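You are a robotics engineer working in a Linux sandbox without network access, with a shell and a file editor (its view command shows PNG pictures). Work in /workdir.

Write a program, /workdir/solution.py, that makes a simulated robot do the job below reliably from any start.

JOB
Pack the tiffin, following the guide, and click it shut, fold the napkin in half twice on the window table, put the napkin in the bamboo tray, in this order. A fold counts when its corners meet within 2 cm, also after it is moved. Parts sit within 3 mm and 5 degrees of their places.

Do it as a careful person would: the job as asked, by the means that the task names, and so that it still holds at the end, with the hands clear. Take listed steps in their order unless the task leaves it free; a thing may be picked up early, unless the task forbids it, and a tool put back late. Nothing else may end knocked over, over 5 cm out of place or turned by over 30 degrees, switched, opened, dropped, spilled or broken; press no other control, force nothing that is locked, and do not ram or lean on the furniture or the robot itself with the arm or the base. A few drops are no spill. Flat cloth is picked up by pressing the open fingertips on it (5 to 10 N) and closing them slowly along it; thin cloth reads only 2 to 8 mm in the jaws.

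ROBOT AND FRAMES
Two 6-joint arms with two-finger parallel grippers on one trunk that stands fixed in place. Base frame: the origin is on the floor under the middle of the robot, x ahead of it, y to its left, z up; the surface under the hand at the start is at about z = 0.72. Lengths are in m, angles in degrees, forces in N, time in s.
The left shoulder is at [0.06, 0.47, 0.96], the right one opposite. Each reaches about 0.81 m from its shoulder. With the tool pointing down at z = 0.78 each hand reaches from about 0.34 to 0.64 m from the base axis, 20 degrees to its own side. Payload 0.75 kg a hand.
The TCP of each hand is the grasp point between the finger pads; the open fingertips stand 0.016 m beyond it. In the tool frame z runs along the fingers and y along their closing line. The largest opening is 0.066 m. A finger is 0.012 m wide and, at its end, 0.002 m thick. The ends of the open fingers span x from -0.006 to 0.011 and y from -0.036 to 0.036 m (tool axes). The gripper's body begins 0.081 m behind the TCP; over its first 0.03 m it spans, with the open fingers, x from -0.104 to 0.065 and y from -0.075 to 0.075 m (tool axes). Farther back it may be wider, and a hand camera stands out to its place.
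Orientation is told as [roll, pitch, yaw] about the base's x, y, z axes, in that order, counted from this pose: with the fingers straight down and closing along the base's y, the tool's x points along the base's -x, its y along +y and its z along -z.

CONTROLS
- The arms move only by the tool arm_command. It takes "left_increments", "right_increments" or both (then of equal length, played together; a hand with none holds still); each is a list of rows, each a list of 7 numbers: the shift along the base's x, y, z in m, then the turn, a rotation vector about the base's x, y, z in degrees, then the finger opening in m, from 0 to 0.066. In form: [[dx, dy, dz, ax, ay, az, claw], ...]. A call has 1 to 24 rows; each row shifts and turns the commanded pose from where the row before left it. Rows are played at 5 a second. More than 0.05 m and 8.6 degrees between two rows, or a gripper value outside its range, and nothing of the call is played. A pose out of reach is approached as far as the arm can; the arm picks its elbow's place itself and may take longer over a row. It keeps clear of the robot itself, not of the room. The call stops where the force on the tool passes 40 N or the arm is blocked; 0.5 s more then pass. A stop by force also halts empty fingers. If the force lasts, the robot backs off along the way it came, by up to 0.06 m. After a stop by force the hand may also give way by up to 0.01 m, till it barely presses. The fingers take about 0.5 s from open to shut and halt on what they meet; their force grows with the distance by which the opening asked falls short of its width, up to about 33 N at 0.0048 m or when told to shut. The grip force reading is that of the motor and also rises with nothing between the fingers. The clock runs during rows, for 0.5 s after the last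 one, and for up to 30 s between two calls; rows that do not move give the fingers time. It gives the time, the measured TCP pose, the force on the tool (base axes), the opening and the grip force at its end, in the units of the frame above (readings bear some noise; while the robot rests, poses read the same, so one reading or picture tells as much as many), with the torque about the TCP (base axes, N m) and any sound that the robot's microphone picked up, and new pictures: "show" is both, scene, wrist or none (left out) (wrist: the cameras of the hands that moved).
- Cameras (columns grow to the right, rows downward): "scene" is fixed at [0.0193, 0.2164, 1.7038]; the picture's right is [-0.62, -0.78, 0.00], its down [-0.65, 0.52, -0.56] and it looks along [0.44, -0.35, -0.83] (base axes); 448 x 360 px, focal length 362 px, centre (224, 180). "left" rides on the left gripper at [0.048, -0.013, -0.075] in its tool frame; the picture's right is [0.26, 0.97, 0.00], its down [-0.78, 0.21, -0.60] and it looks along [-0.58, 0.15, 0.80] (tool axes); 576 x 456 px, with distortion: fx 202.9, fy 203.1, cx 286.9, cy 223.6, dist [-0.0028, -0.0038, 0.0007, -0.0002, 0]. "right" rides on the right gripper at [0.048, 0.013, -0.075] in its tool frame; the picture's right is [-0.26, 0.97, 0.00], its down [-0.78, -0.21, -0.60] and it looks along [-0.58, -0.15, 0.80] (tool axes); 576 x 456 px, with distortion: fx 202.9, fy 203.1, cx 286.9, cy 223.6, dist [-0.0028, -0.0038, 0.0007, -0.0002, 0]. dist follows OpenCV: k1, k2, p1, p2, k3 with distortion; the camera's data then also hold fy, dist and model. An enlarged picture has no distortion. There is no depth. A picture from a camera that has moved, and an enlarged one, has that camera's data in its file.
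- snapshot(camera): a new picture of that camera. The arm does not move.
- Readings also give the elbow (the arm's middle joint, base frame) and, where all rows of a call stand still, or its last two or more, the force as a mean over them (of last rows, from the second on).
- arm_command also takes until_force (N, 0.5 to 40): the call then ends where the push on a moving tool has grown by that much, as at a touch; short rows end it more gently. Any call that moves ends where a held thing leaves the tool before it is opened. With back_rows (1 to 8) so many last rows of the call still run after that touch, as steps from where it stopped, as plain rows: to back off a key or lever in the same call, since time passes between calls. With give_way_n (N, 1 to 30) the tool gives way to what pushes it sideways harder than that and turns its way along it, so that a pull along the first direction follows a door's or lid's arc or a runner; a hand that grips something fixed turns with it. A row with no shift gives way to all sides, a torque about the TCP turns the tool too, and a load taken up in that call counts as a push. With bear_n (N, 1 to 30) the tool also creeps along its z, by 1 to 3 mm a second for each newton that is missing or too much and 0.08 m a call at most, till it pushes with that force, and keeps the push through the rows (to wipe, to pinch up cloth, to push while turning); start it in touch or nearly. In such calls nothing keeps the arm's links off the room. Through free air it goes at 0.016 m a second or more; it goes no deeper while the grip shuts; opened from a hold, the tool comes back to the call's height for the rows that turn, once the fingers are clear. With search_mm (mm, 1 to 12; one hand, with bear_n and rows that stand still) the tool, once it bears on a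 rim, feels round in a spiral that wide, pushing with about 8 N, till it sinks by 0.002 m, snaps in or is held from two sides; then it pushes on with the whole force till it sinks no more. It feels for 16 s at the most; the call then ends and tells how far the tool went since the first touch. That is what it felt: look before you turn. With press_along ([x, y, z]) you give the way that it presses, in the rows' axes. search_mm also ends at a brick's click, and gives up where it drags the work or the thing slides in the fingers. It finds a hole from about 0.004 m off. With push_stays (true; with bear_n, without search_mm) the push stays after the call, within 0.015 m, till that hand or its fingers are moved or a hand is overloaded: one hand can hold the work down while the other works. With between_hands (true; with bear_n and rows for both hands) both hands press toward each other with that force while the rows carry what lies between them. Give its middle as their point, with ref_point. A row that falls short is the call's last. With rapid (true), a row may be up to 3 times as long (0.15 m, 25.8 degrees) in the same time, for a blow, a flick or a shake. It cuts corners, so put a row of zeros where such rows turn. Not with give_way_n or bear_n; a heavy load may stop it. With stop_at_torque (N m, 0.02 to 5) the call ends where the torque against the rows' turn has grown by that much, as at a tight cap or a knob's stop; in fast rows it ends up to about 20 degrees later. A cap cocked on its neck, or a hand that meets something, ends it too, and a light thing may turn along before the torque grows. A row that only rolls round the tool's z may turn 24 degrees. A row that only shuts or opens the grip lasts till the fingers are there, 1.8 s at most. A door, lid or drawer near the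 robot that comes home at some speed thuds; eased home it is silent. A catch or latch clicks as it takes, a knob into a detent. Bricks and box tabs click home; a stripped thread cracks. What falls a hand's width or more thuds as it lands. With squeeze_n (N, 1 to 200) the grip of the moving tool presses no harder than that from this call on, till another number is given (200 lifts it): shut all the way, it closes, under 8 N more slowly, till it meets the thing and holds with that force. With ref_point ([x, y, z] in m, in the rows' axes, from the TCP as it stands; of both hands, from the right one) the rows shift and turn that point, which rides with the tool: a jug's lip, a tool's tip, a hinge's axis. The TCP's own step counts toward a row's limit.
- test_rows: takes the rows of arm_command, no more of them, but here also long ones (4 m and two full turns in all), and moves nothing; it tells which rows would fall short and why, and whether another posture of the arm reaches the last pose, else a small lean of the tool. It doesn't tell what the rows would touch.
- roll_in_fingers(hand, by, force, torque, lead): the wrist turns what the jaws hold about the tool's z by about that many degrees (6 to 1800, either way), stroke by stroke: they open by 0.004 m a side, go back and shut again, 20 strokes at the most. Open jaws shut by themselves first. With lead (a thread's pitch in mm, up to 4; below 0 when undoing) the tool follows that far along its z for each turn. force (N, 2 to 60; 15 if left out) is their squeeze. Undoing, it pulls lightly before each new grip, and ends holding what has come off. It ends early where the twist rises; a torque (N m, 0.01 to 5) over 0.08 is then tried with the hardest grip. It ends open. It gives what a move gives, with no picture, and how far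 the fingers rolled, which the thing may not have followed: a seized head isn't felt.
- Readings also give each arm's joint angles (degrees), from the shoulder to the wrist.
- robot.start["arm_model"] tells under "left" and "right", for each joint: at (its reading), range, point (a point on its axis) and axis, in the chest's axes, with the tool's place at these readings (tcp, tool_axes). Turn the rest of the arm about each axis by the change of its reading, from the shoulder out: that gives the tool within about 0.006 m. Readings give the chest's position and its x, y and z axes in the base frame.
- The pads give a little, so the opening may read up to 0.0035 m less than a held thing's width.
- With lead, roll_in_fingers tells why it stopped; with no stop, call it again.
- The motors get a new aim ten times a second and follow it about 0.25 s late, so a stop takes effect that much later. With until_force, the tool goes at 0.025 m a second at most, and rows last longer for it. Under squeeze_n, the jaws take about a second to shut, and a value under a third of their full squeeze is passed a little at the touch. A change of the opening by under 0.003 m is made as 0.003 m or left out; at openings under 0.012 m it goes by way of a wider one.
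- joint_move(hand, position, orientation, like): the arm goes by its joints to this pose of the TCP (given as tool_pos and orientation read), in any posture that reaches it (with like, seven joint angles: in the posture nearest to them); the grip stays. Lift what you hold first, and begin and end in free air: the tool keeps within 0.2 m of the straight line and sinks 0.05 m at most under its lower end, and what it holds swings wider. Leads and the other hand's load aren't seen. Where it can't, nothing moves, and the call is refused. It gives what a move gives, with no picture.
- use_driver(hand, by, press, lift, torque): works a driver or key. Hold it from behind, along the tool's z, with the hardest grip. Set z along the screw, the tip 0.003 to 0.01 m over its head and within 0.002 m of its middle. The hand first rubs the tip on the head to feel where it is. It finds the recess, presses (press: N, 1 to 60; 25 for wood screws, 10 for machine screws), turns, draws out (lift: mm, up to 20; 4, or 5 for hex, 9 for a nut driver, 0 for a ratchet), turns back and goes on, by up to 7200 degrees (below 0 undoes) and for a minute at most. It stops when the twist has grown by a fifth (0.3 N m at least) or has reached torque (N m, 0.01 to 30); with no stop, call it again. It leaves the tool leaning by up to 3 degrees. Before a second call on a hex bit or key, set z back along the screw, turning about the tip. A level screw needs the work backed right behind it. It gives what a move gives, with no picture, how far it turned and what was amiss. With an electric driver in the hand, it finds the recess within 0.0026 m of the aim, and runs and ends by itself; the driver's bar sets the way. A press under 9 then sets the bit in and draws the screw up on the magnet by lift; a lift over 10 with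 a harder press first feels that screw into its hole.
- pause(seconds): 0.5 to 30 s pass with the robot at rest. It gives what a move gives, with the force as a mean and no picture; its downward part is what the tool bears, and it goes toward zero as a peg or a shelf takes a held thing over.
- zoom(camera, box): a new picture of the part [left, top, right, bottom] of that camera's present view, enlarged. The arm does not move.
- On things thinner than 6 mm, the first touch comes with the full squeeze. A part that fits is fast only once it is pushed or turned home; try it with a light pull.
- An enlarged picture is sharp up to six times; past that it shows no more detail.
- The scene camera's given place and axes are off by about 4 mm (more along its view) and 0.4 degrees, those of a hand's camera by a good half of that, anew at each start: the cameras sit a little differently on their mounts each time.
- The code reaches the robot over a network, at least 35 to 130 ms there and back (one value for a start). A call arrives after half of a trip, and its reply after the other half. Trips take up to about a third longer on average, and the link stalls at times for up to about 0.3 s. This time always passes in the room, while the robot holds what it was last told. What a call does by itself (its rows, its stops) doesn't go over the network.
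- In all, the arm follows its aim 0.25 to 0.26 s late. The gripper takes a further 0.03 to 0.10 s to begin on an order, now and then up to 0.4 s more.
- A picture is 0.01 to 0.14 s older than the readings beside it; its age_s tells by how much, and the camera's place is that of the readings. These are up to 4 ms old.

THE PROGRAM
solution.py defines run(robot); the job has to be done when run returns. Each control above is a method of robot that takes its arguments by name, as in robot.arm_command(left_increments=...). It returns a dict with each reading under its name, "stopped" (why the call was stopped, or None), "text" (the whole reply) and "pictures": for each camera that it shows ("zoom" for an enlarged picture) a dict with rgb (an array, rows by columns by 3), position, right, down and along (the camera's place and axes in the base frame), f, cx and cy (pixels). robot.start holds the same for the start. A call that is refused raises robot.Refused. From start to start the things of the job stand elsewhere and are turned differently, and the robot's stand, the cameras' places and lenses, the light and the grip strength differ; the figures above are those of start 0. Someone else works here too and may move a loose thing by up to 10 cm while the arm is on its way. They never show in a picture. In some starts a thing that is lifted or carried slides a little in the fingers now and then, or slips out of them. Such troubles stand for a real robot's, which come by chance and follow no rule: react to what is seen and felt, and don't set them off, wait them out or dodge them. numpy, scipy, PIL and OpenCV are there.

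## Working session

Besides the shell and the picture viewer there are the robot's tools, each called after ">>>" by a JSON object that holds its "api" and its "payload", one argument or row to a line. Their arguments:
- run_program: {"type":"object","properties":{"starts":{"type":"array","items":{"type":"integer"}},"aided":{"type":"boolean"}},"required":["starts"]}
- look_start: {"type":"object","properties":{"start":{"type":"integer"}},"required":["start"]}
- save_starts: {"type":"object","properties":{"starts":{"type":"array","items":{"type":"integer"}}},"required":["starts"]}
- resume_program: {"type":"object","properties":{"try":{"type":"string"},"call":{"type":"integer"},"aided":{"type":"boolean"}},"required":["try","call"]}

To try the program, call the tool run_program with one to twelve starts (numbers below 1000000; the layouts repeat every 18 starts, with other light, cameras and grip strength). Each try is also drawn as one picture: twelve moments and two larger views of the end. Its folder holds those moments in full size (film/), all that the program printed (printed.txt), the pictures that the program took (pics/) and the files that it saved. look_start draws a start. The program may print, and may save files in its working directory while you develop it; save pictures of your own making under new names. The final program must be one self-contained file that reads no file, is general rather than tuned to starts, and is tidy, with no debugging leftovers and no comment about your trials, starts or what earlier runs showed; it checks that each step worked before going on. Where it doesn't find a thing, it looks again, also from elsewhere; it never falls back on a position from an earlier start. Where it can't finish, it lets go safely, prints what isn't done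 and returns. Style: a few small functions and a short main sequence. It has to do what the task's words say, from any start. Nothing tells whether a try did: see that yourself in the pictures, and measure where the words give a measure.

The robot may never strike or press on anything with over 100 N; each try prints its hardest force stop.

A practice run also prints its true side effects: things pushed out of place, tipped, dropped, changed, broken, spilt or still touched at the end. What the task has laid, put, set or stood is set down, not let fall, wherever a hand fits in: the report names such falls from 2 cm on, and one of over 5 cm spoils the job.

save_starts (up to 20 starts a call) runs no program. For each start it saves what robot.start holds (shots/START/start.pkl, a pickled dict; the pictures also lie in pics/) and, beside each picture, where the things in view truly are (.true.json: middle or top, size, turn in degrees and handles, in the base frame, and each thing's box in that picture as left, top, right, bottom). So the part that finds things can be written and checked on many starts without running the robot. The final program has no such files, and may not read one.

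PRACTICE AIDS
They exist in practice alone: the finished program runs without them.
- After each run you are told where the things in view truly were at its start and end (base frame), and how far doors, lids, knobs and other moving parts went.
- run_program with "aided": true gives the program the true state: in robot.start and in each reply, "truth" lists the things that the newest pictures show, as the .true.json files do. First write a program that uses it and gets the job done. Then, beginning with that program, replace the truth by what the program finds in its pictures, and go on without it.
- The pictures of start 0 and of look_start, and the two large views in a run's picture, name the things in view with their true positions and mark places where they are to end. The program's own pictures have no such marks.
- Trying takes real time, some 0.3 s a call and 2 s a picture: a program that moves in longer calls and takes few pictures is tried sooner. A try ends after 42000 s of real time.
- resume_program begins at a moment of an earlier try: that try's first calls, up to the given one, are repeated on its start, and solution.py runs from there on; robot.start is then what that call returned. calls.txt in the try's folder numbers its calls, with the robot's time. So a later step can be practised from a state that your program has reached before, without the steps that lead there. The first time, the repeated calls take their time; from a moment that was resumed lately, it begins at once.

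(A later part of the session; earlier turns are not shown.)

>>> {"api": "run_program", "payload": {
  "starts": [3,5,7,8],
  "aided": true
}}

```text
start 3: the program ran to its end; ended at 222 s after 131 calls; force stops 0; side effects: none; picture: runs/041_start3/film.png
truly, at the start (base frame, m): yellow rice tin middle [0.53, -0.465, 0.752], turned -90.0 degrees; roti roll middle [0.294, -0.465, 0.739], turned 0.0 degrees; roti roll middle [0.354, -0.465, 0.739], turned 0.0 degrees; roti roll middle [0.426, -0.442, 0.739], turned 148.0 degrees; laddoo sweet middle [0.501, -0.255, 0.747], turned -90.0 degrees; laddoo sweet middle [0.501, -0.33, 0.747], turned -90.0 degrees; laddoo sweet middle [0.593, -0.206, 0.747], turned 36.0 degrees; laddoo sweet middle [0.569, -0.33, 0.747], turned -90.0 degrees; red tiffin tin middle [0.335, -0.602, 0.752], turned -90.0 degrees; green tiffin tin middle [0.42, -0.728, 0.755], turned -90.0 degrees; tiffin lid middle [0.52, -0.615, 0.744], turned -90.0 degrees; napkin middle [0.433, 0.092, 0.72], its own corners [[0.309, 0.237, 0.721], [0.288, -0.022, 0.721], [0.55, -0.046, 0.721], [0.571, 0.213, 0.722]], 100% lying open; window table top [0.605, -0.45, 0.72], turned -90.0 degrees; tray top [0.367, -0.265, 0.733], turned -88.0 degrees; bamboo tray middle [0.367, -0.265, 0.739], turned -88.0 degrees; blue board middle [0.435, -0.49, 0.724], turned -90.0 degrees
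truly, at the end (base frame, m): yellow rice tin middle [0.53, -0.465, 0.752], turned -90.0 degrees; roti roll middle [0.294, -0.465, 0.739], turned 0.0 degrees; roti roll middle [0.354, -0.465, 0.739], turned 0.0 degrees; roti roll middle [0.426, -0.442, 0.739], turned 148.0 degrees; laddoo sweet middle [0.501, -0.255, 0.747], turned -90.0 degrees; laddoo sweet middle [0.501, -0.33, 0.747], turned -90.0 degrees; laddoo sweet middle [0.593, -0.206, 0.747], turned 35.0 degrees; laddoo sweet middle [0.569, -0.33, 0.747], turned -90.0 degrees; red tiffin tin middle [0.335, -0.602, 0.752], turned -90.0 degrees; green tiffin tin middle [0.42, -0.728, 0.755], turned -90.0 degrees; tiffin lid middle [0.52, -0.615, 0.744], turned -90.0 degrees; napkin middle [0.368, -0.265, 0.738], its own corners [[0.427, -0.338, 0.734], [0.429, -0.335, 0.734], [0.429, -0.322, 0.736], [0.424, -0.314, 0.733]], 27% lying open; window table top [0.605, -0.45, 0.72], turned -90.0 degrees; tray top [0.367, -0.265, 0.733], turned -88.0 degrees; bamboo tray middle [0.367, -0.265, 0.739], turned -88.0 degrees; blue board middle [0.435, -0.49, 0.724], turned -90.0 degrees
W 0.04
calib 283 0.23
calibL 398 0.08
   pressed ([[-1, 0, 2], [0, -1, 3]], [0.7, -0.2])
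   shut [[0, -1, 2], [0, 0, 3]] len [261, 260, 214, 230]
   lifted [0.0019, 0.0022] len [261, 260, 196, 211]
  hang [17, -10, -15] [-4, -12, -1]
  down 28 [-15, -9] [-2, -11]
  hang [-2, -10, -18] [-1, -12, -3]
  down 0 [-13, -8] [-3, -11]
  hang [-3, -11, -18] [0, -12, -3]
  down 28 [-15, -9] [-3, -12]
  left [-15, -9] [-3, -12]
CALL 157.2
  box off [ 1. -1.]
   pressed ([[0, 2, 2]], [0.2])
   shut [[1, 3, 2]] len [237, 223, 10, 14]
   lifted [0.0026] len [226, 211, 9, 13]
  hang max 26 [[-9, 3, -9], [9, -2, -7], [11, -2, 5], [-11, 1, 9]]
  down 0 max 25 [[-12, 0], [-4, -2], [13, 2], [4, -1]]
  hang max 34 [[-12, 1, -9], [6, 1, -7], [18, -3, 6], [-12, 1, 9]]
  down 28 max 22 [[-11, 0], [-5, -1], [11, 3], [4, -2]]
  hang max 25 [[6, 3, -10], [-8, -4, -5], [-9, -5, 9], [10, 6, 8]]
  down 25 max 24 [[-11, 0], [-8, -2], [6, -2], [13, 3]]
  left max 24 [[-11, 0], [-8, -2], [5, -2], [13, 3]]

start 5: the program ran to its end; ended at 227 s after 139 calls; force stops 0; side effects: none; picture: runs/041_start5/film.png
truly, at the start (base frame, m): yellow rice tin middle [0.549, -0.444, 0.752], turned -105.0 degrees; roti roll middle [0.294, -0.465, 0.739], turned 0.0 degrees; roti roll middle [0.353, -0.445, 0.739], turned -95.0 degrees; roti roll middle [0.414, -0.465, 0.739], turned 0.0 degrees; laddoo sweet middle [0.514, -0.217, 0.747], turned 164.0 degrees; laddoo sweet middle [0.501, -0.33, 0.747], turned -90.0 degrees; laddoo sweet middle [0.569, -0.255, 0.747], turned -90.0 degrees; laddoo sweet middle [0.599, -0.312, 0.747], turned -76.0 degrees; red tiffin tin middle [0.335, -0.602, 0.752], turned -90.0 degrees; green tiffin tin middle [0.42, -0.728, 0.755], turned -90.0 degrees; tiffin lid middle [0.52, -0.615, 0.744], turned -90.0 degrees; napkin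 middle [0.371, 0.098, 0.72], its own corners [[0.254, 0.249, 0.721], [0.221, -0.009, 0.721], [0.481, -0.046, 0.721], [0.514, 0.212, 0.722]], 100% lying open; window table top [0.605, -0.45, 0.72], turned -90.0 degrees; tray top [0.367, -0.292, 0.733], turned -90.0 degrees; bamboo tray middle [0.367, -0.292, 0.739], turned -90.0 degrees; blue board middle [0.435, -0.49, 0.724], turned -90.0 degrees
truly, at the end (base frame, m): yellow rice tin middle [0.549, -0.444, 0.752], turned -105.0 degrees; roti roll middle [0.294, -0.465, 0.739], turned 0.0 degrees; roti roll middle [0.353, -0.445, 0.739], turned -95.0 degrees; roti roll middle [0.414, -0.465, 0.739], turned 0.0 degrees; laddoo sweet middle [0.514, -0.217, 0.747], turned 164.0 degrees; laddoo sweet middle [0.501, -0.33, 0.747], turned -90.0 degrees; laddoo sweet middle [0.569, -0.255, 0.747], turned -90.0 degrees; laddoo sweet middle [0.599, -0.312, 0.747], turned -76.0 degrees; red tiffin tin middle [0.335, -0.602, 0.752], turned -90.0 degrees; green tiffin tin middle [0.42, -0.728, 0.755], turned -90.0 degrees; tiffin lid middle [0.52, -0.615, 0.744], turned -90.0 degrees; napkin middle [0.358, -0.319, 0.746], its own corners [[0.332, -0.284, 0.734], [0.327, -0.317, 0.734], [0.402, -0.352, 0.734], [0.424, -0.344, 0.735]], 27% lying open; window table top [0.605, -0.45, 0.72], turned -90.0 degrees; tray top [0.367, -0.292, 0.733], turned -90.0 degrees; bamboo tray middle [0.367, -0.292, 0.739], turned -90.0 degrees; blue board middle [0.435, -0.49, 0.724], turned -90.0 degrees
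W 0.05
calib 251 0.26
calibL 445 0.12
   pressed ([[-2, 2, 2], [0, -1, 2]], [0.6, -0.3])
   shut [[-2, 1, 2], [-1, 1, 2]] len [260, 260, 217, 231]
   lifted [0.0018, 0.0022] len [260, 260, 192, 214]
  hang [2, -9, -14] [-3, -11, -2]
  down 28 [-14, -8] [-2, -11]
  hang [0, -10, -16] [-2, -12, -3]
  down 0 [-15, -9] [-4, -12]
  hang [2, -11, -14] [-2, -12, -3]
  down 28 [-15, -9] [-3, -12]
  left [-15, -9] [-3, -12]
CALL 157.7
  box off [2. 3.]
   pressed ([[-1, 1, 1]], [0.3])
   shut [[0, 2, 1]] len [242, 224, 9, 13]
   lifted [0.0062] len [232, 203, 13, 16]
  hang max 161 [[-22, 20, -16], [112, -16, -17], [-43, 1, 18], [-46, -6, 14]]
  down 0 max 165 [[-89, -48], [72, -13], [26, 60], [-9, 2]]
  hang max 168 [[-34, -25, -12], [120, 3, -12], [-45, 19, 15], [-40, 3, 8]]
  down 28 max 170 [[-85, -68], [66, -7], [28, 59], [-7, 15]]
  hang max 153 [[70, 30, -16], [36, 48, -16], [-44, -39, 20], [-62, -41, 14]]
  down 25 max 109 [[41, 38], [7, 44], [-28, -31], [-21, -52]]
  left max 110 [[40, 39], [7, 44], [-28, -31], [-20, -53]]

start 7: the program ran to its end; ended at 238 s after 135 calls; force stops 0; side effects: none; picture: runs/041_start7/film.png
truly, at the start (base frame, m): yellow rice tin middle [0.525, -0.463, 0.752], turned -90.0 degrees; roti roll middle [0.289, -0.462, 0.739], turned 0.0 degrees; roti roll middle [0.339, -0.478, 0.739], turned -157.0 degrees; roti roll middle [0.409, -0.462, 0.739], turned 0.0 degrees; laddoo sweet middle [0.497, -0.253, 0.747], turned -90.0 degrees; laddoo sweet middle [0.497, -0.328, 0.747], turned -90.0 degrees; laddoo sweet middle [0.565, -0.253, 0.747], turned -90.0 degrees; laddoo sweet middle [0.565, -0.328, 0.747], turned -90.0 degrees; red tiffin tin middle [0.329, -0.599, 0.752], turned -90.0 degrees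; green tiffin tin middle [0.414, -0.725, 0.755], turned -90.0 degrees; tiffin lid middle [0.514, -0.613, 0.744], turned -90.0 degrees; napkin middle [0.403, 0.103, 0.72], its own corners [[0.305, 0.267, 0.721], [0.24, 0.015, 0.721], [0.494, -0.054, 0.721], [0.559, 0.198, 0.722]], 100% lying open; window table top [0.605, -0.45, 0.72], turned -90.0 degrees; tray top [0.363, -0.289, 0.733], turned -90.0 degrees; blue board middle [0.43, -0.488, 0.724], turned -90.0 degrees; bamboo tray middle [0.363, -0.289, 0.739], turned -90.0 degrees
truly, at the end (base frame, m): yellow rice tin middle [0.525, -0.463, 0.752], turned -90.0 degrees; roti roll middle [0.289, -0.462, 0.739], turned 0.0 degrees; roti roll middle [0.339, -0.478, 0.739], turned -157.0 degrees; roti roll middle [0.409, -0.462, 0.739], turned 0.0 degrees; laddoo sweet middle [0.497, -0.253, 0.747], turned -90.0 degrees; laddoo sweet middle [0.497, -0.328, 0.747], turned -90.0 degrees; laddoo sweet middle [0.565, -0.253, 0.747], turned -90.0 degrees; laddoo sweet middle [0.565, -0.328, 0.747], turned -90.0 degrees; red tiffin tin middle [0.329, -0.599, 0.752], turned -90.0 degrees; green tiffin tin middle [0.414, -0.725, 0.755], turned -90.0 degrees; tiffin lid middle [0.514, -0.613, 0.744], turned -90.0 degrees; napkin middle [0.363, -0.313, 0.749], its own corners [[0.382, -0.269, 0.733], [0.33, -0.327, 0.733], [0.434, -0.348, 0.734], [0.433, -0.351, 0.734]], 25% lying open; window table top [0.605, -0.45, 0.72], turned -90.0 degrees; tray top [0.363, -0.289, 0.733], turned -90.0 degrees; bamboo tray middle [0.363, -0.289, 0.739], turned -90.0 degrees; blue board middle [0.43, -0.488, 0.724], turned -90.0 degrees
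W 0.066
calib 256 0.26
calibL 431 0.1
   pressed ([[-2, 2, 3], [1, 2, 2]], [0.4, -0.3])
   shut [[-1, 1, 3], [1, 2, 2]] len [261, 259, 211, 231]
   lifted [0.0019, 0.0019] len [260, 260, 192, 216]
  hang [12, -10, -13] [0, -10, -2]
  down 28 [-15, -9] [-3, -11]
  hang [5, -10, -17] [-2, -12, 0]
  down 0 [-13, -8] [-2, -11]
  hang [7, -11, -16] [-2, -11, -3]
  down 28 [-14, -9] [-3, -12]
  left [-16, -9] [-3, -12]
CALL 152.7
  box off [-0.  2.]
   pressed ([[1, 0, 1]], [0.5])
   shut [[3, 2, 1]] len [256, 227, 17, 39]
   lifted [0.0015] len [260, 217, 9, 46]
  hang max 210 [[-84, -10, -2], [122, 29, -3], [-18, -12, 4], [-19, -7, -1]]
  down 0 max 229 [[-110, -36], [112, 14], [-1, 3], [-2, 19]]
  hang max 160 [[-47, -36, -4], [90, 46, -4], [-17, -8, 8], [-25, -3, 2]]
  down 28 max 171 [[-76, -55], [77, 21], [0, 8], [0, 26]]
  hang max 171 [[95, 0, -8], [43, 46, -8], [-75, -11, 10], [-62, -35, 7]]
  down 25 max 105 [[55, 12], [-3, 64], [-24, -39], [-27, -38]]
  left max 106 [[55, 13], [-3, 65], [-24, -39], [-27, -38]]

start 8: the program ran to its end; ended at 222 s after 129 calls; force stops 0; side effects: none; picture: runs/041_start8/film.png
truly, at the start (base frame, m): yellow rice tin middle [0.53, -0.465, 0.752], turned -90.0 degrees; roti roll middle [0.286, -0.484, 0.739], turned 3.0 degrees; roti roll middle [0.354, -0.465, 0.739], turned 0.0 degrees; roti roll middle [0.414, -0.465, 0.739], turned 0.0 degrees; laddoo sweet middle [0.456, -0.22, 0.747], turned -20.0 degrees; laddoo sweet middle [0.501, -0.33, 0.747], turned -90.0 degrees; laddoo sweet middle [0.566, -0.212, 0.747], turned 37.0 degrees; laddoo sweet middle [0.534, -0.274, 0.747], turned 173.0 degrees; red tiffin tin middle [0.335, -0.602, 0.752], turned -90.0 degrees; green tiffin tin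 middle [0.42, -0.728, 0.755], turned -90.0 degrees; tiffin lid middle [0.52, -0.615, 0.744], turned -90.0 degrees; napkin middle [0.398, 0.098, 0.72], its own corners [[0.26, 0.229, 0.721], [0.266, -0.031, 0.721], [0.529, -0.029, 0.721], [0.523, 0.231, 0.722]], 100% lying open; window table top [0.605, -0.45, 0.72], turned -90.0 degrees; tray top [0.314, -0.304, 0.733], turned -88.0 degrees; bamboo tray middle [0.314, -0.304, 0.739], turned -88.0 degrees; blue board middle [0.435, -0.49, 0.724], turned -90.0 degrees
truly, at the end (base frame, m): yellow rice tin middle [0.53, -0.465, 0.752], turned -90.0 degrees; roti roll middle [0.286, -0.484, 0.739], turned 3.0 degrees; roti roll middle [0.354, -0.465, 0.739], turned 0.0 degrees; roti roll middle [0.414, -0.465, 0.739], turned 0.0 degrees; laddoo sweet middle [0.456, -0.22, 0.747], turned -20.0 degrees; laddoo sweet middle [0.501, -0.33, 0.747], turned -90.0 degrees; laddoo sweet middle [0.566, -0.212, 0.747], turned 37.0 degrees; laddoo sweet middle [0.534, -0.274, 0.747], turned 172.0 degrees; red tiffin tin middle [0.335, -0.602, 0.752], turned -90.0 degrees; green tiffin tin middle [0.42, -0.728, 0.755], turned -90.0 degrees; tiffin lid middle [0.52, -0.615, 0.744], turned -90.0 degrees; napkin middle [0.307, -0.318, 0.748], its own corners [[0.339, -0.28, 0.733], [0.288, -0.319, 0.734], [0.406, -0.342, 0.734], [0.346, -0.364, 0.734]], 27% lying open; window table top [0.605, -0.45, 0.72], turned -90.0 degrees; tray top [0.314, -0.304, 0.733], turned -88.0 degrees; bamboo tray middle [0.314, -0.304, 0.739], turned -88.0 degrees; blue board middle [0.435, -0.49, 0.724], turned -90.0 degrees
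W 0.05
calib 293 0.28
calibL 530 0.13
   pressed ([[-3, 2, 2], [2, 2, 2]], [0.3, -0.4])
   shut [[-3, 2, 2], [3, 2, 2]] len [260, 260, 231, 226]
   lifted [0.0022, 0.0022] len [260, 260, 210, 209]
  hang [10, -2, 0] [-1, -4, -4]
  down 28 [2, -1] [-3, -3]
  hang [15, -1, -1] [-1, -4, -3]
  down 0 [5, 0] [-2, -2]
  hang [15, -1, 0] [0, -3, -4]
  down 28 [3, -1] [-4, -1]
  left [3, -1] [-4, -2]
CALL 153.8
  box off [2. 1.]
   pressed ([[-1, 1, 0]], [0.5])
   shut [[-1, 2, 1]] len [240, 217, 17, 10]
   lifted [0.0082] len [241, 186, 56, 12]
  hang max 163 [[-41, 11, -18], [98, -58, -19], [-35, 26, 23], [-23, 19, 15]]
  down 0 max 128 [[-66, -12], [39, -79], [17, 47], [10, 43]]
  hang max 160 [[-20, 34, -10], [78, -78, -11], [-38, 29, 14], [-21, 16, 6]]
  down 28 max 156 [[-66, -3], [23, -103], [26, 53], [18, 52]]
  hang max 131 [[51, -29, -17], [39, 69, -17], [-36, -20, 19], [-53, -19, 14]]
  down 25 max 120 [[47, 6], [7, 57], [-16, -61], [-38, -1]]
  left max 120 [[46, 6], [7, 57], [-16, -61], [-38, -1]]
```

```bash
cd /workdir; ls; wc -l src/*.py t_common.py t_naph.py t15.py; cat src/10_head.py src/20_arm.py
```

```text
T0.pkl
__pycache__
a.py
an1.py
an2.py
an3.py
an4.py
an5.py
an6.py
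an7.py
an8.py
build.sh
data
dev.py
dry.py
fit0.pkl
fit0.py
head0.py
kin.py
lib.py
mont.py
off.py
old
pics
plot.py
runs
shots
solution.py
src
start0
t.py
t1.py
t10.py
t11.py
t12.py
t13.py
t14.py
t15.py
t2.py
t3.py
t4.py
t5.py
t6.py
t7.py
t8.py
t9.py
t_collect.py
t_common.py
t_nap.py
t_naph.py
tdry.py
v
   75 src/10_head.py
  189 src/20_arm.py
  140 src/30_view.py
  116 src/40_calib.py
   73 src/50_things.py
  208 src/70_napkin.py
   70 t_common.py
   46 t_naph.py
   59 t15.py
  976 total
"""Pack the tiffin, fold the napkin twice and lay it in the bamboo tray."""
import re

import cv2
import numpy as np
from scipy.ndimage import map_coordinates
from scipy.optimize import least_squares
from scipy.spatial import cKDTree
from scipy.spatial.transform import Rotation

TABLE_Z, BOARD_Z, TRAY_FLOOR = 0.720, 0.729, 0.733
BOARD_HALF = np.array([0.165, 0.300])
OPEN = 0.066
TIP = np.array([0.004, 0.0, 0.016])            # the fingertips' middle, in tool axes
UP = np.array([0.0, 0.0, 1.0])
DOWN_POSE = np.diag([-1.0, 1.0, -1.0])


class Trouble(Exception):
    """A step that cannot be finished."""


# ---------------------------------------------------------------- geometry

def turn(vector):
    return Rotation.from_rotvec(vector).as_matrix()


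def turn_between(a, b):
    """The rotation vector, in base axes, that takes orientation a to b."""
    return Rotation.from_matrix(b @ a.T).as_rotvec()


def heading(angle):
    return np.array([np.cos(angle), np.sin(angle), 0.0])


def bearing(vector):
    return np.arctan2(vector[1], vector[0])


def wrap(angle, period=2 * np.pi):
    return (angle + period / 2) % period - period / 2


def unit(v):
    return v / np.linalg.norm(v, axis=-1, keepdims=True)


def limited(vector, most):
    return vector * most / max(most, np.linalg.norm(vector))


def at(point, z):
    return np.array([point[0], point[1], z])


def gap(a, b):
    """The distance between two points on the plan."""
    return float(np.hypot(a[0] - b[0], a[1] - b[1]))


def leaning(lean, toward):
    """The turn that swings a hand's fingertips by an angle toward a bearing."""
    return turn(lean * np.cross(heading(toward), UP))


def hand_pose(yaw, lean=0.0, toward=0.0):
    """Fingers down, turned by yaw, and then leant."""
    return leaning(lean, toward) @ turn(yaw * UP) @ DOWN_POSE


def tip_pose(tip, rot):
    """The pose of the TCP that puts the fingertips at tip."""
    return tip - rot @ TIP, rot

# ---------------------------------------------------------------- arms

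class Arm:
    """One arm. Poses are true ones: the readings corrected by the calibrated joint offsets."""
    JOINTS = [0, 1, 3, 4, 5, 6]
    FRICTION = np.radians([0.27, 0.60, 0.42, 0.12, 0.18, 0.22])   # command lead that starts a joint

    def __init__(self, robot, side):
        self.robot, self.side = robot, side
        model, chest = robot.start["arm_model"][side], np.array(robot.start["chest position"])
        self.zero = np.radians(model["at"])[self.JOINTS]
        self.limits = np.radians(model["range"])[self.JOINTS]
        self.points = np.array(model["point"])[self.JOINTS] + chest
        self.axes = unit(np.array(model["axis"])[self.JOINTS])
        self.tcp = np.array(model["tcp"]) + chest
        self.tool = Rotation.from_matrix(np.transpose(model["tool_axes"])).as_matrix()
        self.shoulder = self.points[1]
        self.offsets, self.mount, self.lead = np.zeros(6), np.zeros(6), np.zeros(6)
        self.opening = OPEN
        self.read(robot.start)

    def forward(self, q):
        """Tool position, orientation and Jacobian at joint angles q."""
        rot, shift, axes, points = np.eye(3), np.zeros(3), [], []
        for axis, point, step in zip(self.axes, self.points, turn(self.axes * (q - self.zero)[:, None])):
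            axes.append(rot @ axis)
            points.append(rot @ point + shift)
            shift, rot = rot @ (point - step @ point) + shift, rot @ step
        pos = rot @ self.tcp + shift
        return pos, rot @ self.tool, np.hstack([np.cross(axes, pos - points), axes]).T

    def inverse(self, pos, rot, q):
        for _ in range(30):
            p, r, jac = self.forward(q)
            error = np.r_[pos - p, turn_between(r, rot)]
            if np.abs(error).max() < 2e-5:
                return q
            step = np.linalg.solve(jac.T @ jac + 1e-5 * np.eye(6), jac.T @ error)
            q = q + step / max(1.0, np.abs(step).max() / 0.4)
        return None

    def read(self, reply):
        self.reply = reply
        rot = Rotation.from_euler("xyz", reply[f"{self.side}_orientation"], degrees=True).as_matrix()
        q = np.radians(reply[f"{self.side}_joint angles"])[self.JOINTS]
        pos, model_rot, jac = self.forward(q)
        error = np.r_[reply[f"{self.side}_tool_pos"] - pos, turn_between(model_rot, rot @ DOWN_POSE)]
        weight = np.array([1, 1, 1, 0.1, 0.1, 0.1])
        self.q = q + np.linalg.lstsq(np.vstack([jac * weight[:, None], 0.1 * np.eye(6)]),
                                     np.r_[error * weight, np.zeros(6)], rcond=None)[0]
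        self.width, self.squeeze = reply[f"{self.side}_width"], reply[f"{self.side}_grip_force"]
        self.force = np.array(reply[f"{self.side}_ft_force"])

    @property
    def pos(self):
        return self.forward(self.q + self.offsets)[0]

    @property
    def rot(self):
        return self.forward(self.q + self.offsets)[1]

    @property
    def tip(self):
        """The middle between the fingertips."""
        return self.pos + self.rot @ TIP

    def trace(self, poses, q=None):
        """Joint readings along a list of poses, or None if the arm cannot follow them."""
        path = [(self.q if q is None else q) + self.offsets]
        for pos, rot in poses:
            path.append(self.inverse(pos, rot, path[-1]))
            if path[-1] is None or (np.abs(path[-1] - self.limits.T) < 0.03).any():
                return None
        return np.array(path[1:]) - self.offsets

    def line(self, pos, rot, step=0.03):
        """Poses on the straight way from here to a pose; the wrist rolls the way that its range allows."""
        p, r = self.pos, self.rot
        goal = self.posture(pos, rot)
        roll = 0.0 if goal is None else (goal - self.q - self.offsets)[5] * (self.axes[5] @ self.tool[:, 2])
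        spin = turn_between(r @ turn(roll * UP), rot)
        angle = np.linalg.norm(spin + roll * r[:, 2]) if abs(roll) < 0.3 else np.linalg.norm(spin) + abs(roll)
        count = int(max(np.linalg.norm(pos - p) / step, angle / np.radians(7))) + 1
        return [(p + (pos - p) * k, turn(spin * k) @ r @ turn(roll * k * UP)) for k in np.arange(1, count + 1) / count]

    def posture(self, pos, rot, margin=0.03):
        """The joint angles, elbow up, that reach a pose with this much to spare; or None."""
        q = np.array([0.0, 0.3, 1.5, 0.0, 1.2, 0.0])
        q[0] = self.axes[0, 2] * bearing(pos - 0.2 * rot[:, 2] - self.shoulder)
        _, near, jac = self.forward(q)
        q[5] = turn_between(near, rot) @ jac[3:, 5]
        q = self.inverse(pos, rot, q)
        if q is None:
            return None
        q[5] = wrap(q[5])
        inside = (q > self.limits[:, 0] + margin).all() and (q < self.limits[:, 1] - margin).all()
        return q if inside else None

    def reaching(self, tip, rot, toward=None):
        """The pose with the fingertips at tip, leant from rot toward a bearing no more than the reach asks."""
        toward = bearing(tip - self.shoulder) if toward is None else toward
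        for lean in np.arange(0, 1.0, 0.04):
            pose = tip_pose(tip, leaning(lean, toward) @ rot)
            q = self.posture(*pose, margin=0.1)
            if q is not None and q[2] > 0.7:
                return pose
        return tip_pose(tip, rot)

    def rows(self, path):
        """Increments along a joint path, each joint led by its friction; and the last aim."""
        last, rows = self.q, []
        pos, rot, _ = self.forward(last + self.lead)
        for q in path:
            self.lead = np.clip(self.lead + 8 * (q - last), -self.FRICTION, self.FRICTION)
            p, r, _ = self.forward(q + self.lead)
            shift, spin = limited(p - pos, 0.049), limited(turn_between(rot, r), 0.148)
            rows.append([*shift, *np.degrees(spin), self.opening])
            last, pos, rot = q, pos + shift, turn(spin) @ rot
        return rows, last + self.lead

    def follow(self, poses, **options):
        return follow({self: poses}, **options)

    def move(self, pos, rot=None, step=0.03, within=None, **options):
        """Go straight to a pose; with `within`, correct until the TCP is that near."""
        rot = self.rot if rot is None else rot
        self.follow(self.line(pos, rot, step), **options)
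        for _ in range(6 if within else 0):
            if self.reply["stopped"] or np.linalg.norm(self.pos - pos) < within:
                break
            self.follow(self.line(pos, rot, step))
        return self.reply

    def grip(self, opening, rows=1, **options):
        """Take the fingers to an opening in so many rows."""
        start, self.opening = min(self.width, OPEN), opening
        return play({self: [[0] * 6 + [w] for w in np.linspace(start, opening, rows + 1)[1:]]}, **options)


def play(rows, **options):
    """Play the rows of one arm, or of both at once; "short" tells after which row an arm fell short."""
    arms = list(rows)
    for first in range(0, len(rows[arms[0]]), 24):
        increments = {f"{arm.side}_increments": rows[arm][first:first + 24] for arm in arms}
        reply = arms[0].robot.arm_command(**increments, **options)
        short = re.search(r"out of reach.*?row (\d+)", reply["text"])
        reply["short"] = short and first + int(short[1])
        if reply["stopped"] or short:
            break
    for arm in arms:
        arm.read(reply)
    return reply


def follow(poses, **options):
    """Take one arm, or both in step, through closely spaced poses."""
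    plans = {}
    for arm, way in poses.items():
        path = arm.trace(way)
        if path is None:
            raise Trouble(f"the {arm.side} arm cannot reach {np.round(way[-1][0], 3)}")
        plans[arm] = arm.rows(path)
    reply = play({arm: rows for arm, (rows, _) in plans.items()}, **options)
    for arm, (_, aim) in plans.items():
        arm.lead = np.clip(aim - arm.q, -1.3 * arm.FRICTION, 1.3 * arm.FRICTION) * (not reply["stopped"] and not reply["short"])
    if reply["short"] and reply["short"] < len(way) and not reply["stopped"]:
        return follow({arm: way[reply["short"]:] for arm, way in poses.items()}, **options)
    return reply


def sweep(ways, step=0.02):
    """Take one arm, or both in step, through poses that may lie far apart."""
    last, poses = [(arm.pos, arm.rot) for arm in ways], {arm: [] for arm in ways}
    for goals in zip(*ways.values()):
        legs = [(pos, rot, goal[0] - pos, turn_between(rot, goal[1])) for (pos, rot), goal in zip(last, goals)]
        count = 1 + int(max(max(np.linalg.norm(shift) / step, np.linalg.norm(spin) / 0.11) for *_, shift, spin in legs))
        for arm, (pos, rot, shift, spin) in zip(ways, legs):
            poses[arm] += [(pos + shift * k, turn(spin * k) @ rot) for k in np.arange(1, count + 1) / count]
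        last = goals
    return follow(poses)


def settle(goals, within=0.002):
    """Bring one hand, or both, to rest at poses."""
    for _ in range(5):
        sweep({arm: [goal] for arm, goal in goals.items()})
        if all(np.linalg.norm(arm.pos - pos) < within for arm, (pos, _) in goals.items()):
            break
```

```bash
cd /workdir; cat src/30_view.py src/40_calib.py
```

```text
# ---------------------------------------------------------------- pictures

# One finger in tool axes, y counted outward from the jaw's face: its outline, and the
# three straight edges that the hand camera sees against the room.
FINGER_PARTS = ([(0.009, 0, 0.016), (-0.001, 0, 0.016), (0.009, 0.002, 0.016),
                 (-0.023, 0.004, -0.055), (0.019, 0.003, -0.036), (0.019, 0.021, -0.036)],
                [(0.026, 0.003, -0.041), (0.026, 0.028, -0.041), (-0.021, 0.004, -0.05), (0.026, 0.006, -0.06),
                 (0.026, 0.028, -0.06), (-0.018, 0.005, -0.078), (0.018, 0.028, -0.074)])
FINGER_EDGES = np.array([[(-0.0011, -0.0006, 0.0144), (-0.0209, 0.0045, -0.0447)],
                         [(0.0087, -0.0003, 0.0153), (-0.0005, -0.0007, 0.0144)],
                         [(0.0083, 0.0018, 0.0155), (0.0170, 0.0168, -0.0247)]])


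def finger_points(points, side, width):
    return (np.asarray(points) + [0, width / 2, 0]) * [1, side, 1]


class View:
    """A picture without distortion, and the true place of its camera."""

    def __init__(self, picture, arm=None):
        self.f, self.middle = picture["f"], np.array([picture["cx"], picture["cy"]]) - 0.5
        rgb = np.asarray(picture["rgb"], np.float32)
        if picture.get("dist") is not None:
            lens = [np.array([[self.f, 0, self.middle[0]], [0, fy, self.middle[1]], [0, 0, 1]])
                    for fy in (picture.get("fy", self.f), self.f)]
            rgb = cv2.undistort(rgb, lens[0], np.array(picture["dist"], float), None, lens[1])
        self.rgb = cv2.GaussianBlur(rgb, (0, 0), 0.7)
        self.pos = np.array(picture["position"], float)
        self.rot = Rotation.from_matrix(np.transpose([picture[k] for k in ("right", "down", "along")])).as_matrix()
        self.free = np.zeros(rgb.shape[:2], np.float32)
        self.free[3:-3, 3:-3] = 1
        self.layers = np.dstack([self.tints(), 0.5 * self.warmth(), 0.25 * np.log(self.light() + 20)])
        self.arm = arm
        if arm:
            self.q, self.width = arm.q, arm.width
            pos, rot, _ = arm.forward(self.q)
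            self.seat = (self.pos - pos) @ rot, rot.T @ self.rot
            self.place(arm.offsets, arm.mount)
            for side in (-1, 1):
                for part in FINGER_PARTS:
                    self.hide(self.from_tool(finger_points(part, side, self.width)), self.f / 50)

    def place(self, offsets, mount):
        self.tcp, self.tool, _ = self.arm.forward(self.q + offsets)
        self.pos = self.tcp + self.tool @ (self.seat[0] + mount[:3])
        self.rot = self.tool @ turn(mount[3:]) @ self.seat[1]

    def from_tool(self, points):
        return self.tcp + points @ self.tool.T

    def project(self, points):
        local = (points - self.pos) @ self.rot
        return self.f * local[..., :2] / np.maximum(local[..., 2:], 1e-3) + self.middle

    def ground(self, pixels, z):
        """Where the rays of these pixels meet the level z."""
        flat = (np.asarray(pixels) - self.middle) / self.f
        rays = np.concatenate([flat, np.ones_like(flat[..., :1])], -1) @ self.rot.T
        return self.pos + rays * (z - self.pos[2]) / np.minimum(rays[..., 2:], -1e-3)

    def hide(self, points, margin=0):
        """Mark what lies behind the hull of these points as not seen."""
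        hull = cv2.convexHull(np.int32(np.clip(self.project(points), -3000, 3000)))
        cv2.fillConvexPoly(self.free, hull, 0)
        cv2.polylines(self.free, [hull], True, 0, 1 + int(2 * margin))

    def light(self):
        return self.rgb.mean(2)

    def warmth(self):
        """From about -0.3 (the board) over 0 (steel) and 0.4 (wood) to 0.7 (a laddoo)."""
        return (self.rgb[..., 0] - self.rgb[..., 2]) / (self.rgb[..., 0] + self.rgb[..., 2] + 10)

    def tints(self):
        """Red against blue and green against both, in units of the light around."""
        red, green, blue = np.moveaxis(self.rgb, 2, 0)
        around = cv2.blur(self.light(), (31, 31)) + 30
        return np.dstack([(red - blue) / around, (2 * green - red - blue) / around])


def look(arm):
    """A new view from a hand's camera."""
    return View(arm.robot.snapshot(camera=arm.side)["pictures"][arm.side], arm)


def overview(robot, centre, half):
    """An enlarged view from the scene camera of what lies this near to a point."""
    scene = View(robot.start["pictures"]["scene"])
    pixels = scene.project(centre + half * np.array([heading(a) for a in np.arange(8) * np.pi / 4]))
    size = scene.rgb.shape[1::-1]
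    box = [*np.clip(pixels.min(0), 0, size), *np.clip(pixels.max(0), 0, size)]
    return View(robot.zoom(camera="scene", box=[float(side) for side in box])["pictures"]["zoom"])


def sample(image, pixels):
    """An image's values at pixels of any shape; zero outside it."""
    if image.ndim == 3:
        return np.stack([sample(image[..., k], pixels) for k in range(image.shape[2])], -1)
    return map_coordinates(image, [pixels[..., 1], pixels[..., 0]], order=1)


def normals(pixels, inside):
    """Unit normals of a convex outline in a picture, pointing away from a pixel inside."""
    along = np.gradient(pixels, axis=0)
    across = unit(along[:, ::-1] * [1, -1] + 1e-9)
    return across * np.sign(((pixels - inside) * across).sum(1, keepdims=True))


def find_edges(image, pixels, outward, reach, least):
    """The steepest step within reach of each pixel along its normal, and whether it is clear.

    A grey image has to rise outward; in an image of several layers any change counts.
    """
    steps = np.arange(-reach - 1.5, reach + 1.6, 0.5)
    profile = sample(image, pixels[:, None] + outward[:, None] * steps[:, None])
    rise = profile[:, 4:] - profile[:, :-4]
    if rise.ndim == 3:
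        rise = np.linalg.norm(rise, axis=2)
    best, rows = rise[:, 1:-1].argmax(1) + 1, np.arange(len(pixels))
    before, peak, after = rise[rows, best - 1], rise[rows, best], rise[rows, best + 1]
    shift = steps[best + 2] + 0.25 * (after - before) / np.maximum(2 * peak - before - after, 1e-6)
    clear = (peak > least) & (peak >= np.maximum(before, after))
    return pixels + outward * np.where(clear, shift, 0)[:, None], clear


def finger_marks(view, reach):
    """Points on the fingers' edges in tool axes, the pixels that show them, and their normals."""
    points, found, across, light = [], [], [], view.light()
    for side in (-1, 1):
        inside = view.project(view.from_tool(finger_points((0.002, 0.003, -0.005), side, view.width)))
        for (a, b), count in zip(FINGER_EDGES, (10, 4, 10)):
            edge = finger_points(a + (b - a) * np.linspace(0.2, 0.8, count)[:, None], side, view.width)
            pixels = view.project(view.from_tool(edge))
            outward = normals(pixels, inside)
            pixels, clear = find_edges(np.sqrt(light), pixels, outward, reach, 1.0)
            points.append(edge[clear]), found.append(pixels[clear]), across.append(outward[clear])
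    return np.vstack(points), np.vstack(found), np.vstack(across)


# ---------------------------------------------------------------- calibration

class Plan:
    """A grid on the table; pictures are laid on it as seen from above."""

    def __init__(self, centre, half, cell):
        half = np.broadcast_to(half, 2)
        self.cell = cell
        self.xy = np.stack(np.meshgrid(*[c + np.arange(-h, h, cell) for c, h in zip(centre, half)], indexing="ij"), -1)

    def lay(self, view, image, z):
        """An image on this grid at level z, and where the view really sees it."""
        pixels = np.float32(view.project(np.dstack([self.xy, np.full(self.xy.shape[:2], z)])))
        return [cv2.remap(np.float32(layer), pixels, None, cv2.INTER_LINEAR) for layer in (image, view.free)]

    def stencil(self, half, yaw=0.0):
        """Coordinates along and across a heading, on a patch of this grid."""
        steps = np.arange(-int(half / self.cell), int(half / self.cell) + 1) * self.cell
        x, y = np.meshgrid(steps, steps, indexing="ij")
        return x * np.cos(yaw) + y * np.sin(yaw), y * np.cos(yaw) - x * np.sin(yaw)

    def best(self, score):
        index = np.unravel_index(score.argmax(), score.shape)
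        return self.xy[index], float(score[index])


def mean_under(image, shape):
    return cv2.filter2D(np.float32(image), -1, np.float32(shape / np.abs(shape).sum()), borderType=cv2.BORDER_CONSTANT)


def find_board(view):
    """The board's x, y and turn, to a centimetre or so, or None."""
    plan, found = Plan((0.5, -0.3), (0.45, 0.8), 0.005), []
    warmth, seen = plan.lay(view, view.warmth(), BOARD_Z)
    blue = seen * (warmth < -0.12)
    for yaw in np.radians(np.arange(-30, 31, 2)):
        along, across = plan.stencil(0.4, yaw)
        beyond = np.maximum(np.abs(along) - BOARD_HALF[0], np.abs(across) - BOARD_HALF[1])
        score = mean_under(blue - 0.2 * seen * (warmth > 0.1), beyond < 0) - mean_under(blue, (beyond > 0) & (beyond < 0.04))
        xy, value = plan.best(score)
        found.append((value, *xy, yaw))
    return np.array(max(found)[1:]) if max(found)[0] > 0.1 else None


def on_board(board, points):
    return points @ turn(board[2] * UP).T + at(board, 0)


def board_marks(view, board, reach):
    """Points on the board's outline in its own axes, the pixels that show them, and their normals."""
    points, found, across = [], [], []
    warmth, tint, inside = view.warmth(), view.tints()[..., 0], view.project(at(board, BOARD_Z))
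    camera = (view.pos - at(board, 0)) @ turn(board[2] * UP)
    for axis, side in ((0, -1), (0, 1), (1, -1), (1, 1)):
        along = np.arange(0.01 - BOARD_HALF[1 - axis], BOARD_HALF[1 - axis], 0.008)
        edge = np.full((len(along), 3), TABLE_Z if side * camera[axis] > BOARD_HALF[axis] else BOARD_Z)
        edge[:, axis], edge[:, 1 - axis] = side * BOARD_HALF[axis], along
        pixels = view.project(on_board(board, edge))
        outward = normals(pixels, inside)
        pixels, clear = find_edges(np.clip(warmth, -0.15, 0.15) if reach > 8 else tint, pixels, outward, reach, 0.1)
        for step in (-5, -3, 3, 5):
            beside = pixels + step * outward
            clear &= (np.sign(step) * sample(warmth, beside) > 0.04) & (sample(view.free, beside) > 0.5)
        points.append(edge[clear]), found.append(pixels[clear]), across.append(outward[clear])
    return np.vstack(points), np.vstack(found), np.vstack(across)


def disc(radius):
    return cv2.getStructuringElement(cv2.MORPH_ELLIPSE, (2 * int(radius) + 1,) * 2)


def check_marks(view):
    """The pixels of the middles of the napkin's red checks."""
    plan = Plan((0.42, 0.1), 0.27, 0.001)
    rgb, seen = plan.lay(view, view.rgb, TABLE_Z)
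    tone = cv2.GaussianBlur((rgb @ [1, -2, 1]) / (rgb.sum(2) + 20), (0, 0), 4)
    clear = cv2.erode(np.uint8(seen > 0.5), disc(11), borderValue=0) > 0
    i, j = np.nonzero(clear & (tone == cv2.dilate(tone, disc(10))) & (tone > np.maximum(0.08, cv2.erode(tone, disc(16)) + 0.06)))
    sides = np.array([[tone[i + 2, j], tone[i, j + 2]], [tone[i - 2, j], tone[i, j - 2]]])
    points = np.c_[plan.xy[i, j] + 0.001 * ((sides[0] - sides[1]) / (2 * tone[i, j] - sides.sum(0))).T, np.full(len(i), TABLE_Z)]
    return view.project(points[np.linalg.norm(points - view.pos, axis=1) < 2 * (view.pos[2] - TABLE_Z)])


def calibrate(views, board, reaches=(30, 20, 12, 6, 3, 3)):
    """Fit the arms' joint offsets, their cameras' mounts and the board's place to these views.

    They show the board's edges and the fingers; some also show the same checks of the napkin.
    """
    arms = list(dict.fromkeys(view.arm for view in views))
    spread = np.r_[0.02, 0.02, 0.05, np.tile(np.r_[np.radians([1.5, 1.5, 1.5, 3, 3, 3]), [0.002] * 6], len(arms))]
    x = np.r_[board, *[np.r_[arm.offsets, arm.mount] for arm in arms]]
    first, readings = np.r_[board, np.zeros(len(x) - 3)], [view.arm.forward(view.q)[0] for view in views]

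    def place(x):
        for arm, values in zip(arms, x[3:].reshape(-1, 2, 6)):
            arm.offsets, arm.mount = values
        for view in views:
            view.place(view.arm.offsets, view.arm.mount)
        return np.vstack([view.ground(pixels, TABLE_Z + 0.001)[:, :2] for view, pixels in zip(views, checks)])

    def misfit(x):
        spots = place(x)
        misses = [(spots[pairs[:, 0]] - spots[pairs[:, 1]]).ravel() / 0.005]
        for view, (rim, fingers) in zip(views, marks):
            for points, (_, pixels, outward) in ((on_board(x[:3], rim[0]), rim), (view.from_tool(fingers[0]), fingers)):
                misses.append(((view.project(points) - pixels) * outward).sum(1))
        miss, strays = np.concatenate(misses), np.ravel([view.tcp for view in views]) - np.ravel(readings)
        return np.r_[(x - first) / spread, strays / 0.006, miss / (1 + (8 * miss / reach) ** 2) ** 0.25]

    for reach in reaches:
        checks = [check_marks(view) if reach < 8 and len(arms) > 1 else np.zeros((0, 2)) for view in views]
        pairs = cKDTree(place(x)).query_pairs(0.012, output_type="ndarray")
        marks = [(board_marks(view, x[:3], reach), finger_marks(view, min(reach, 12))) for view in views]
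        x = least_squares(misfit, x, x_scale=spread, max_nfev=12).x
    return x[:3], sum(len(rim[0]) for rim, _ in marks), float(np.median(np.abs(misfit(x))))
```

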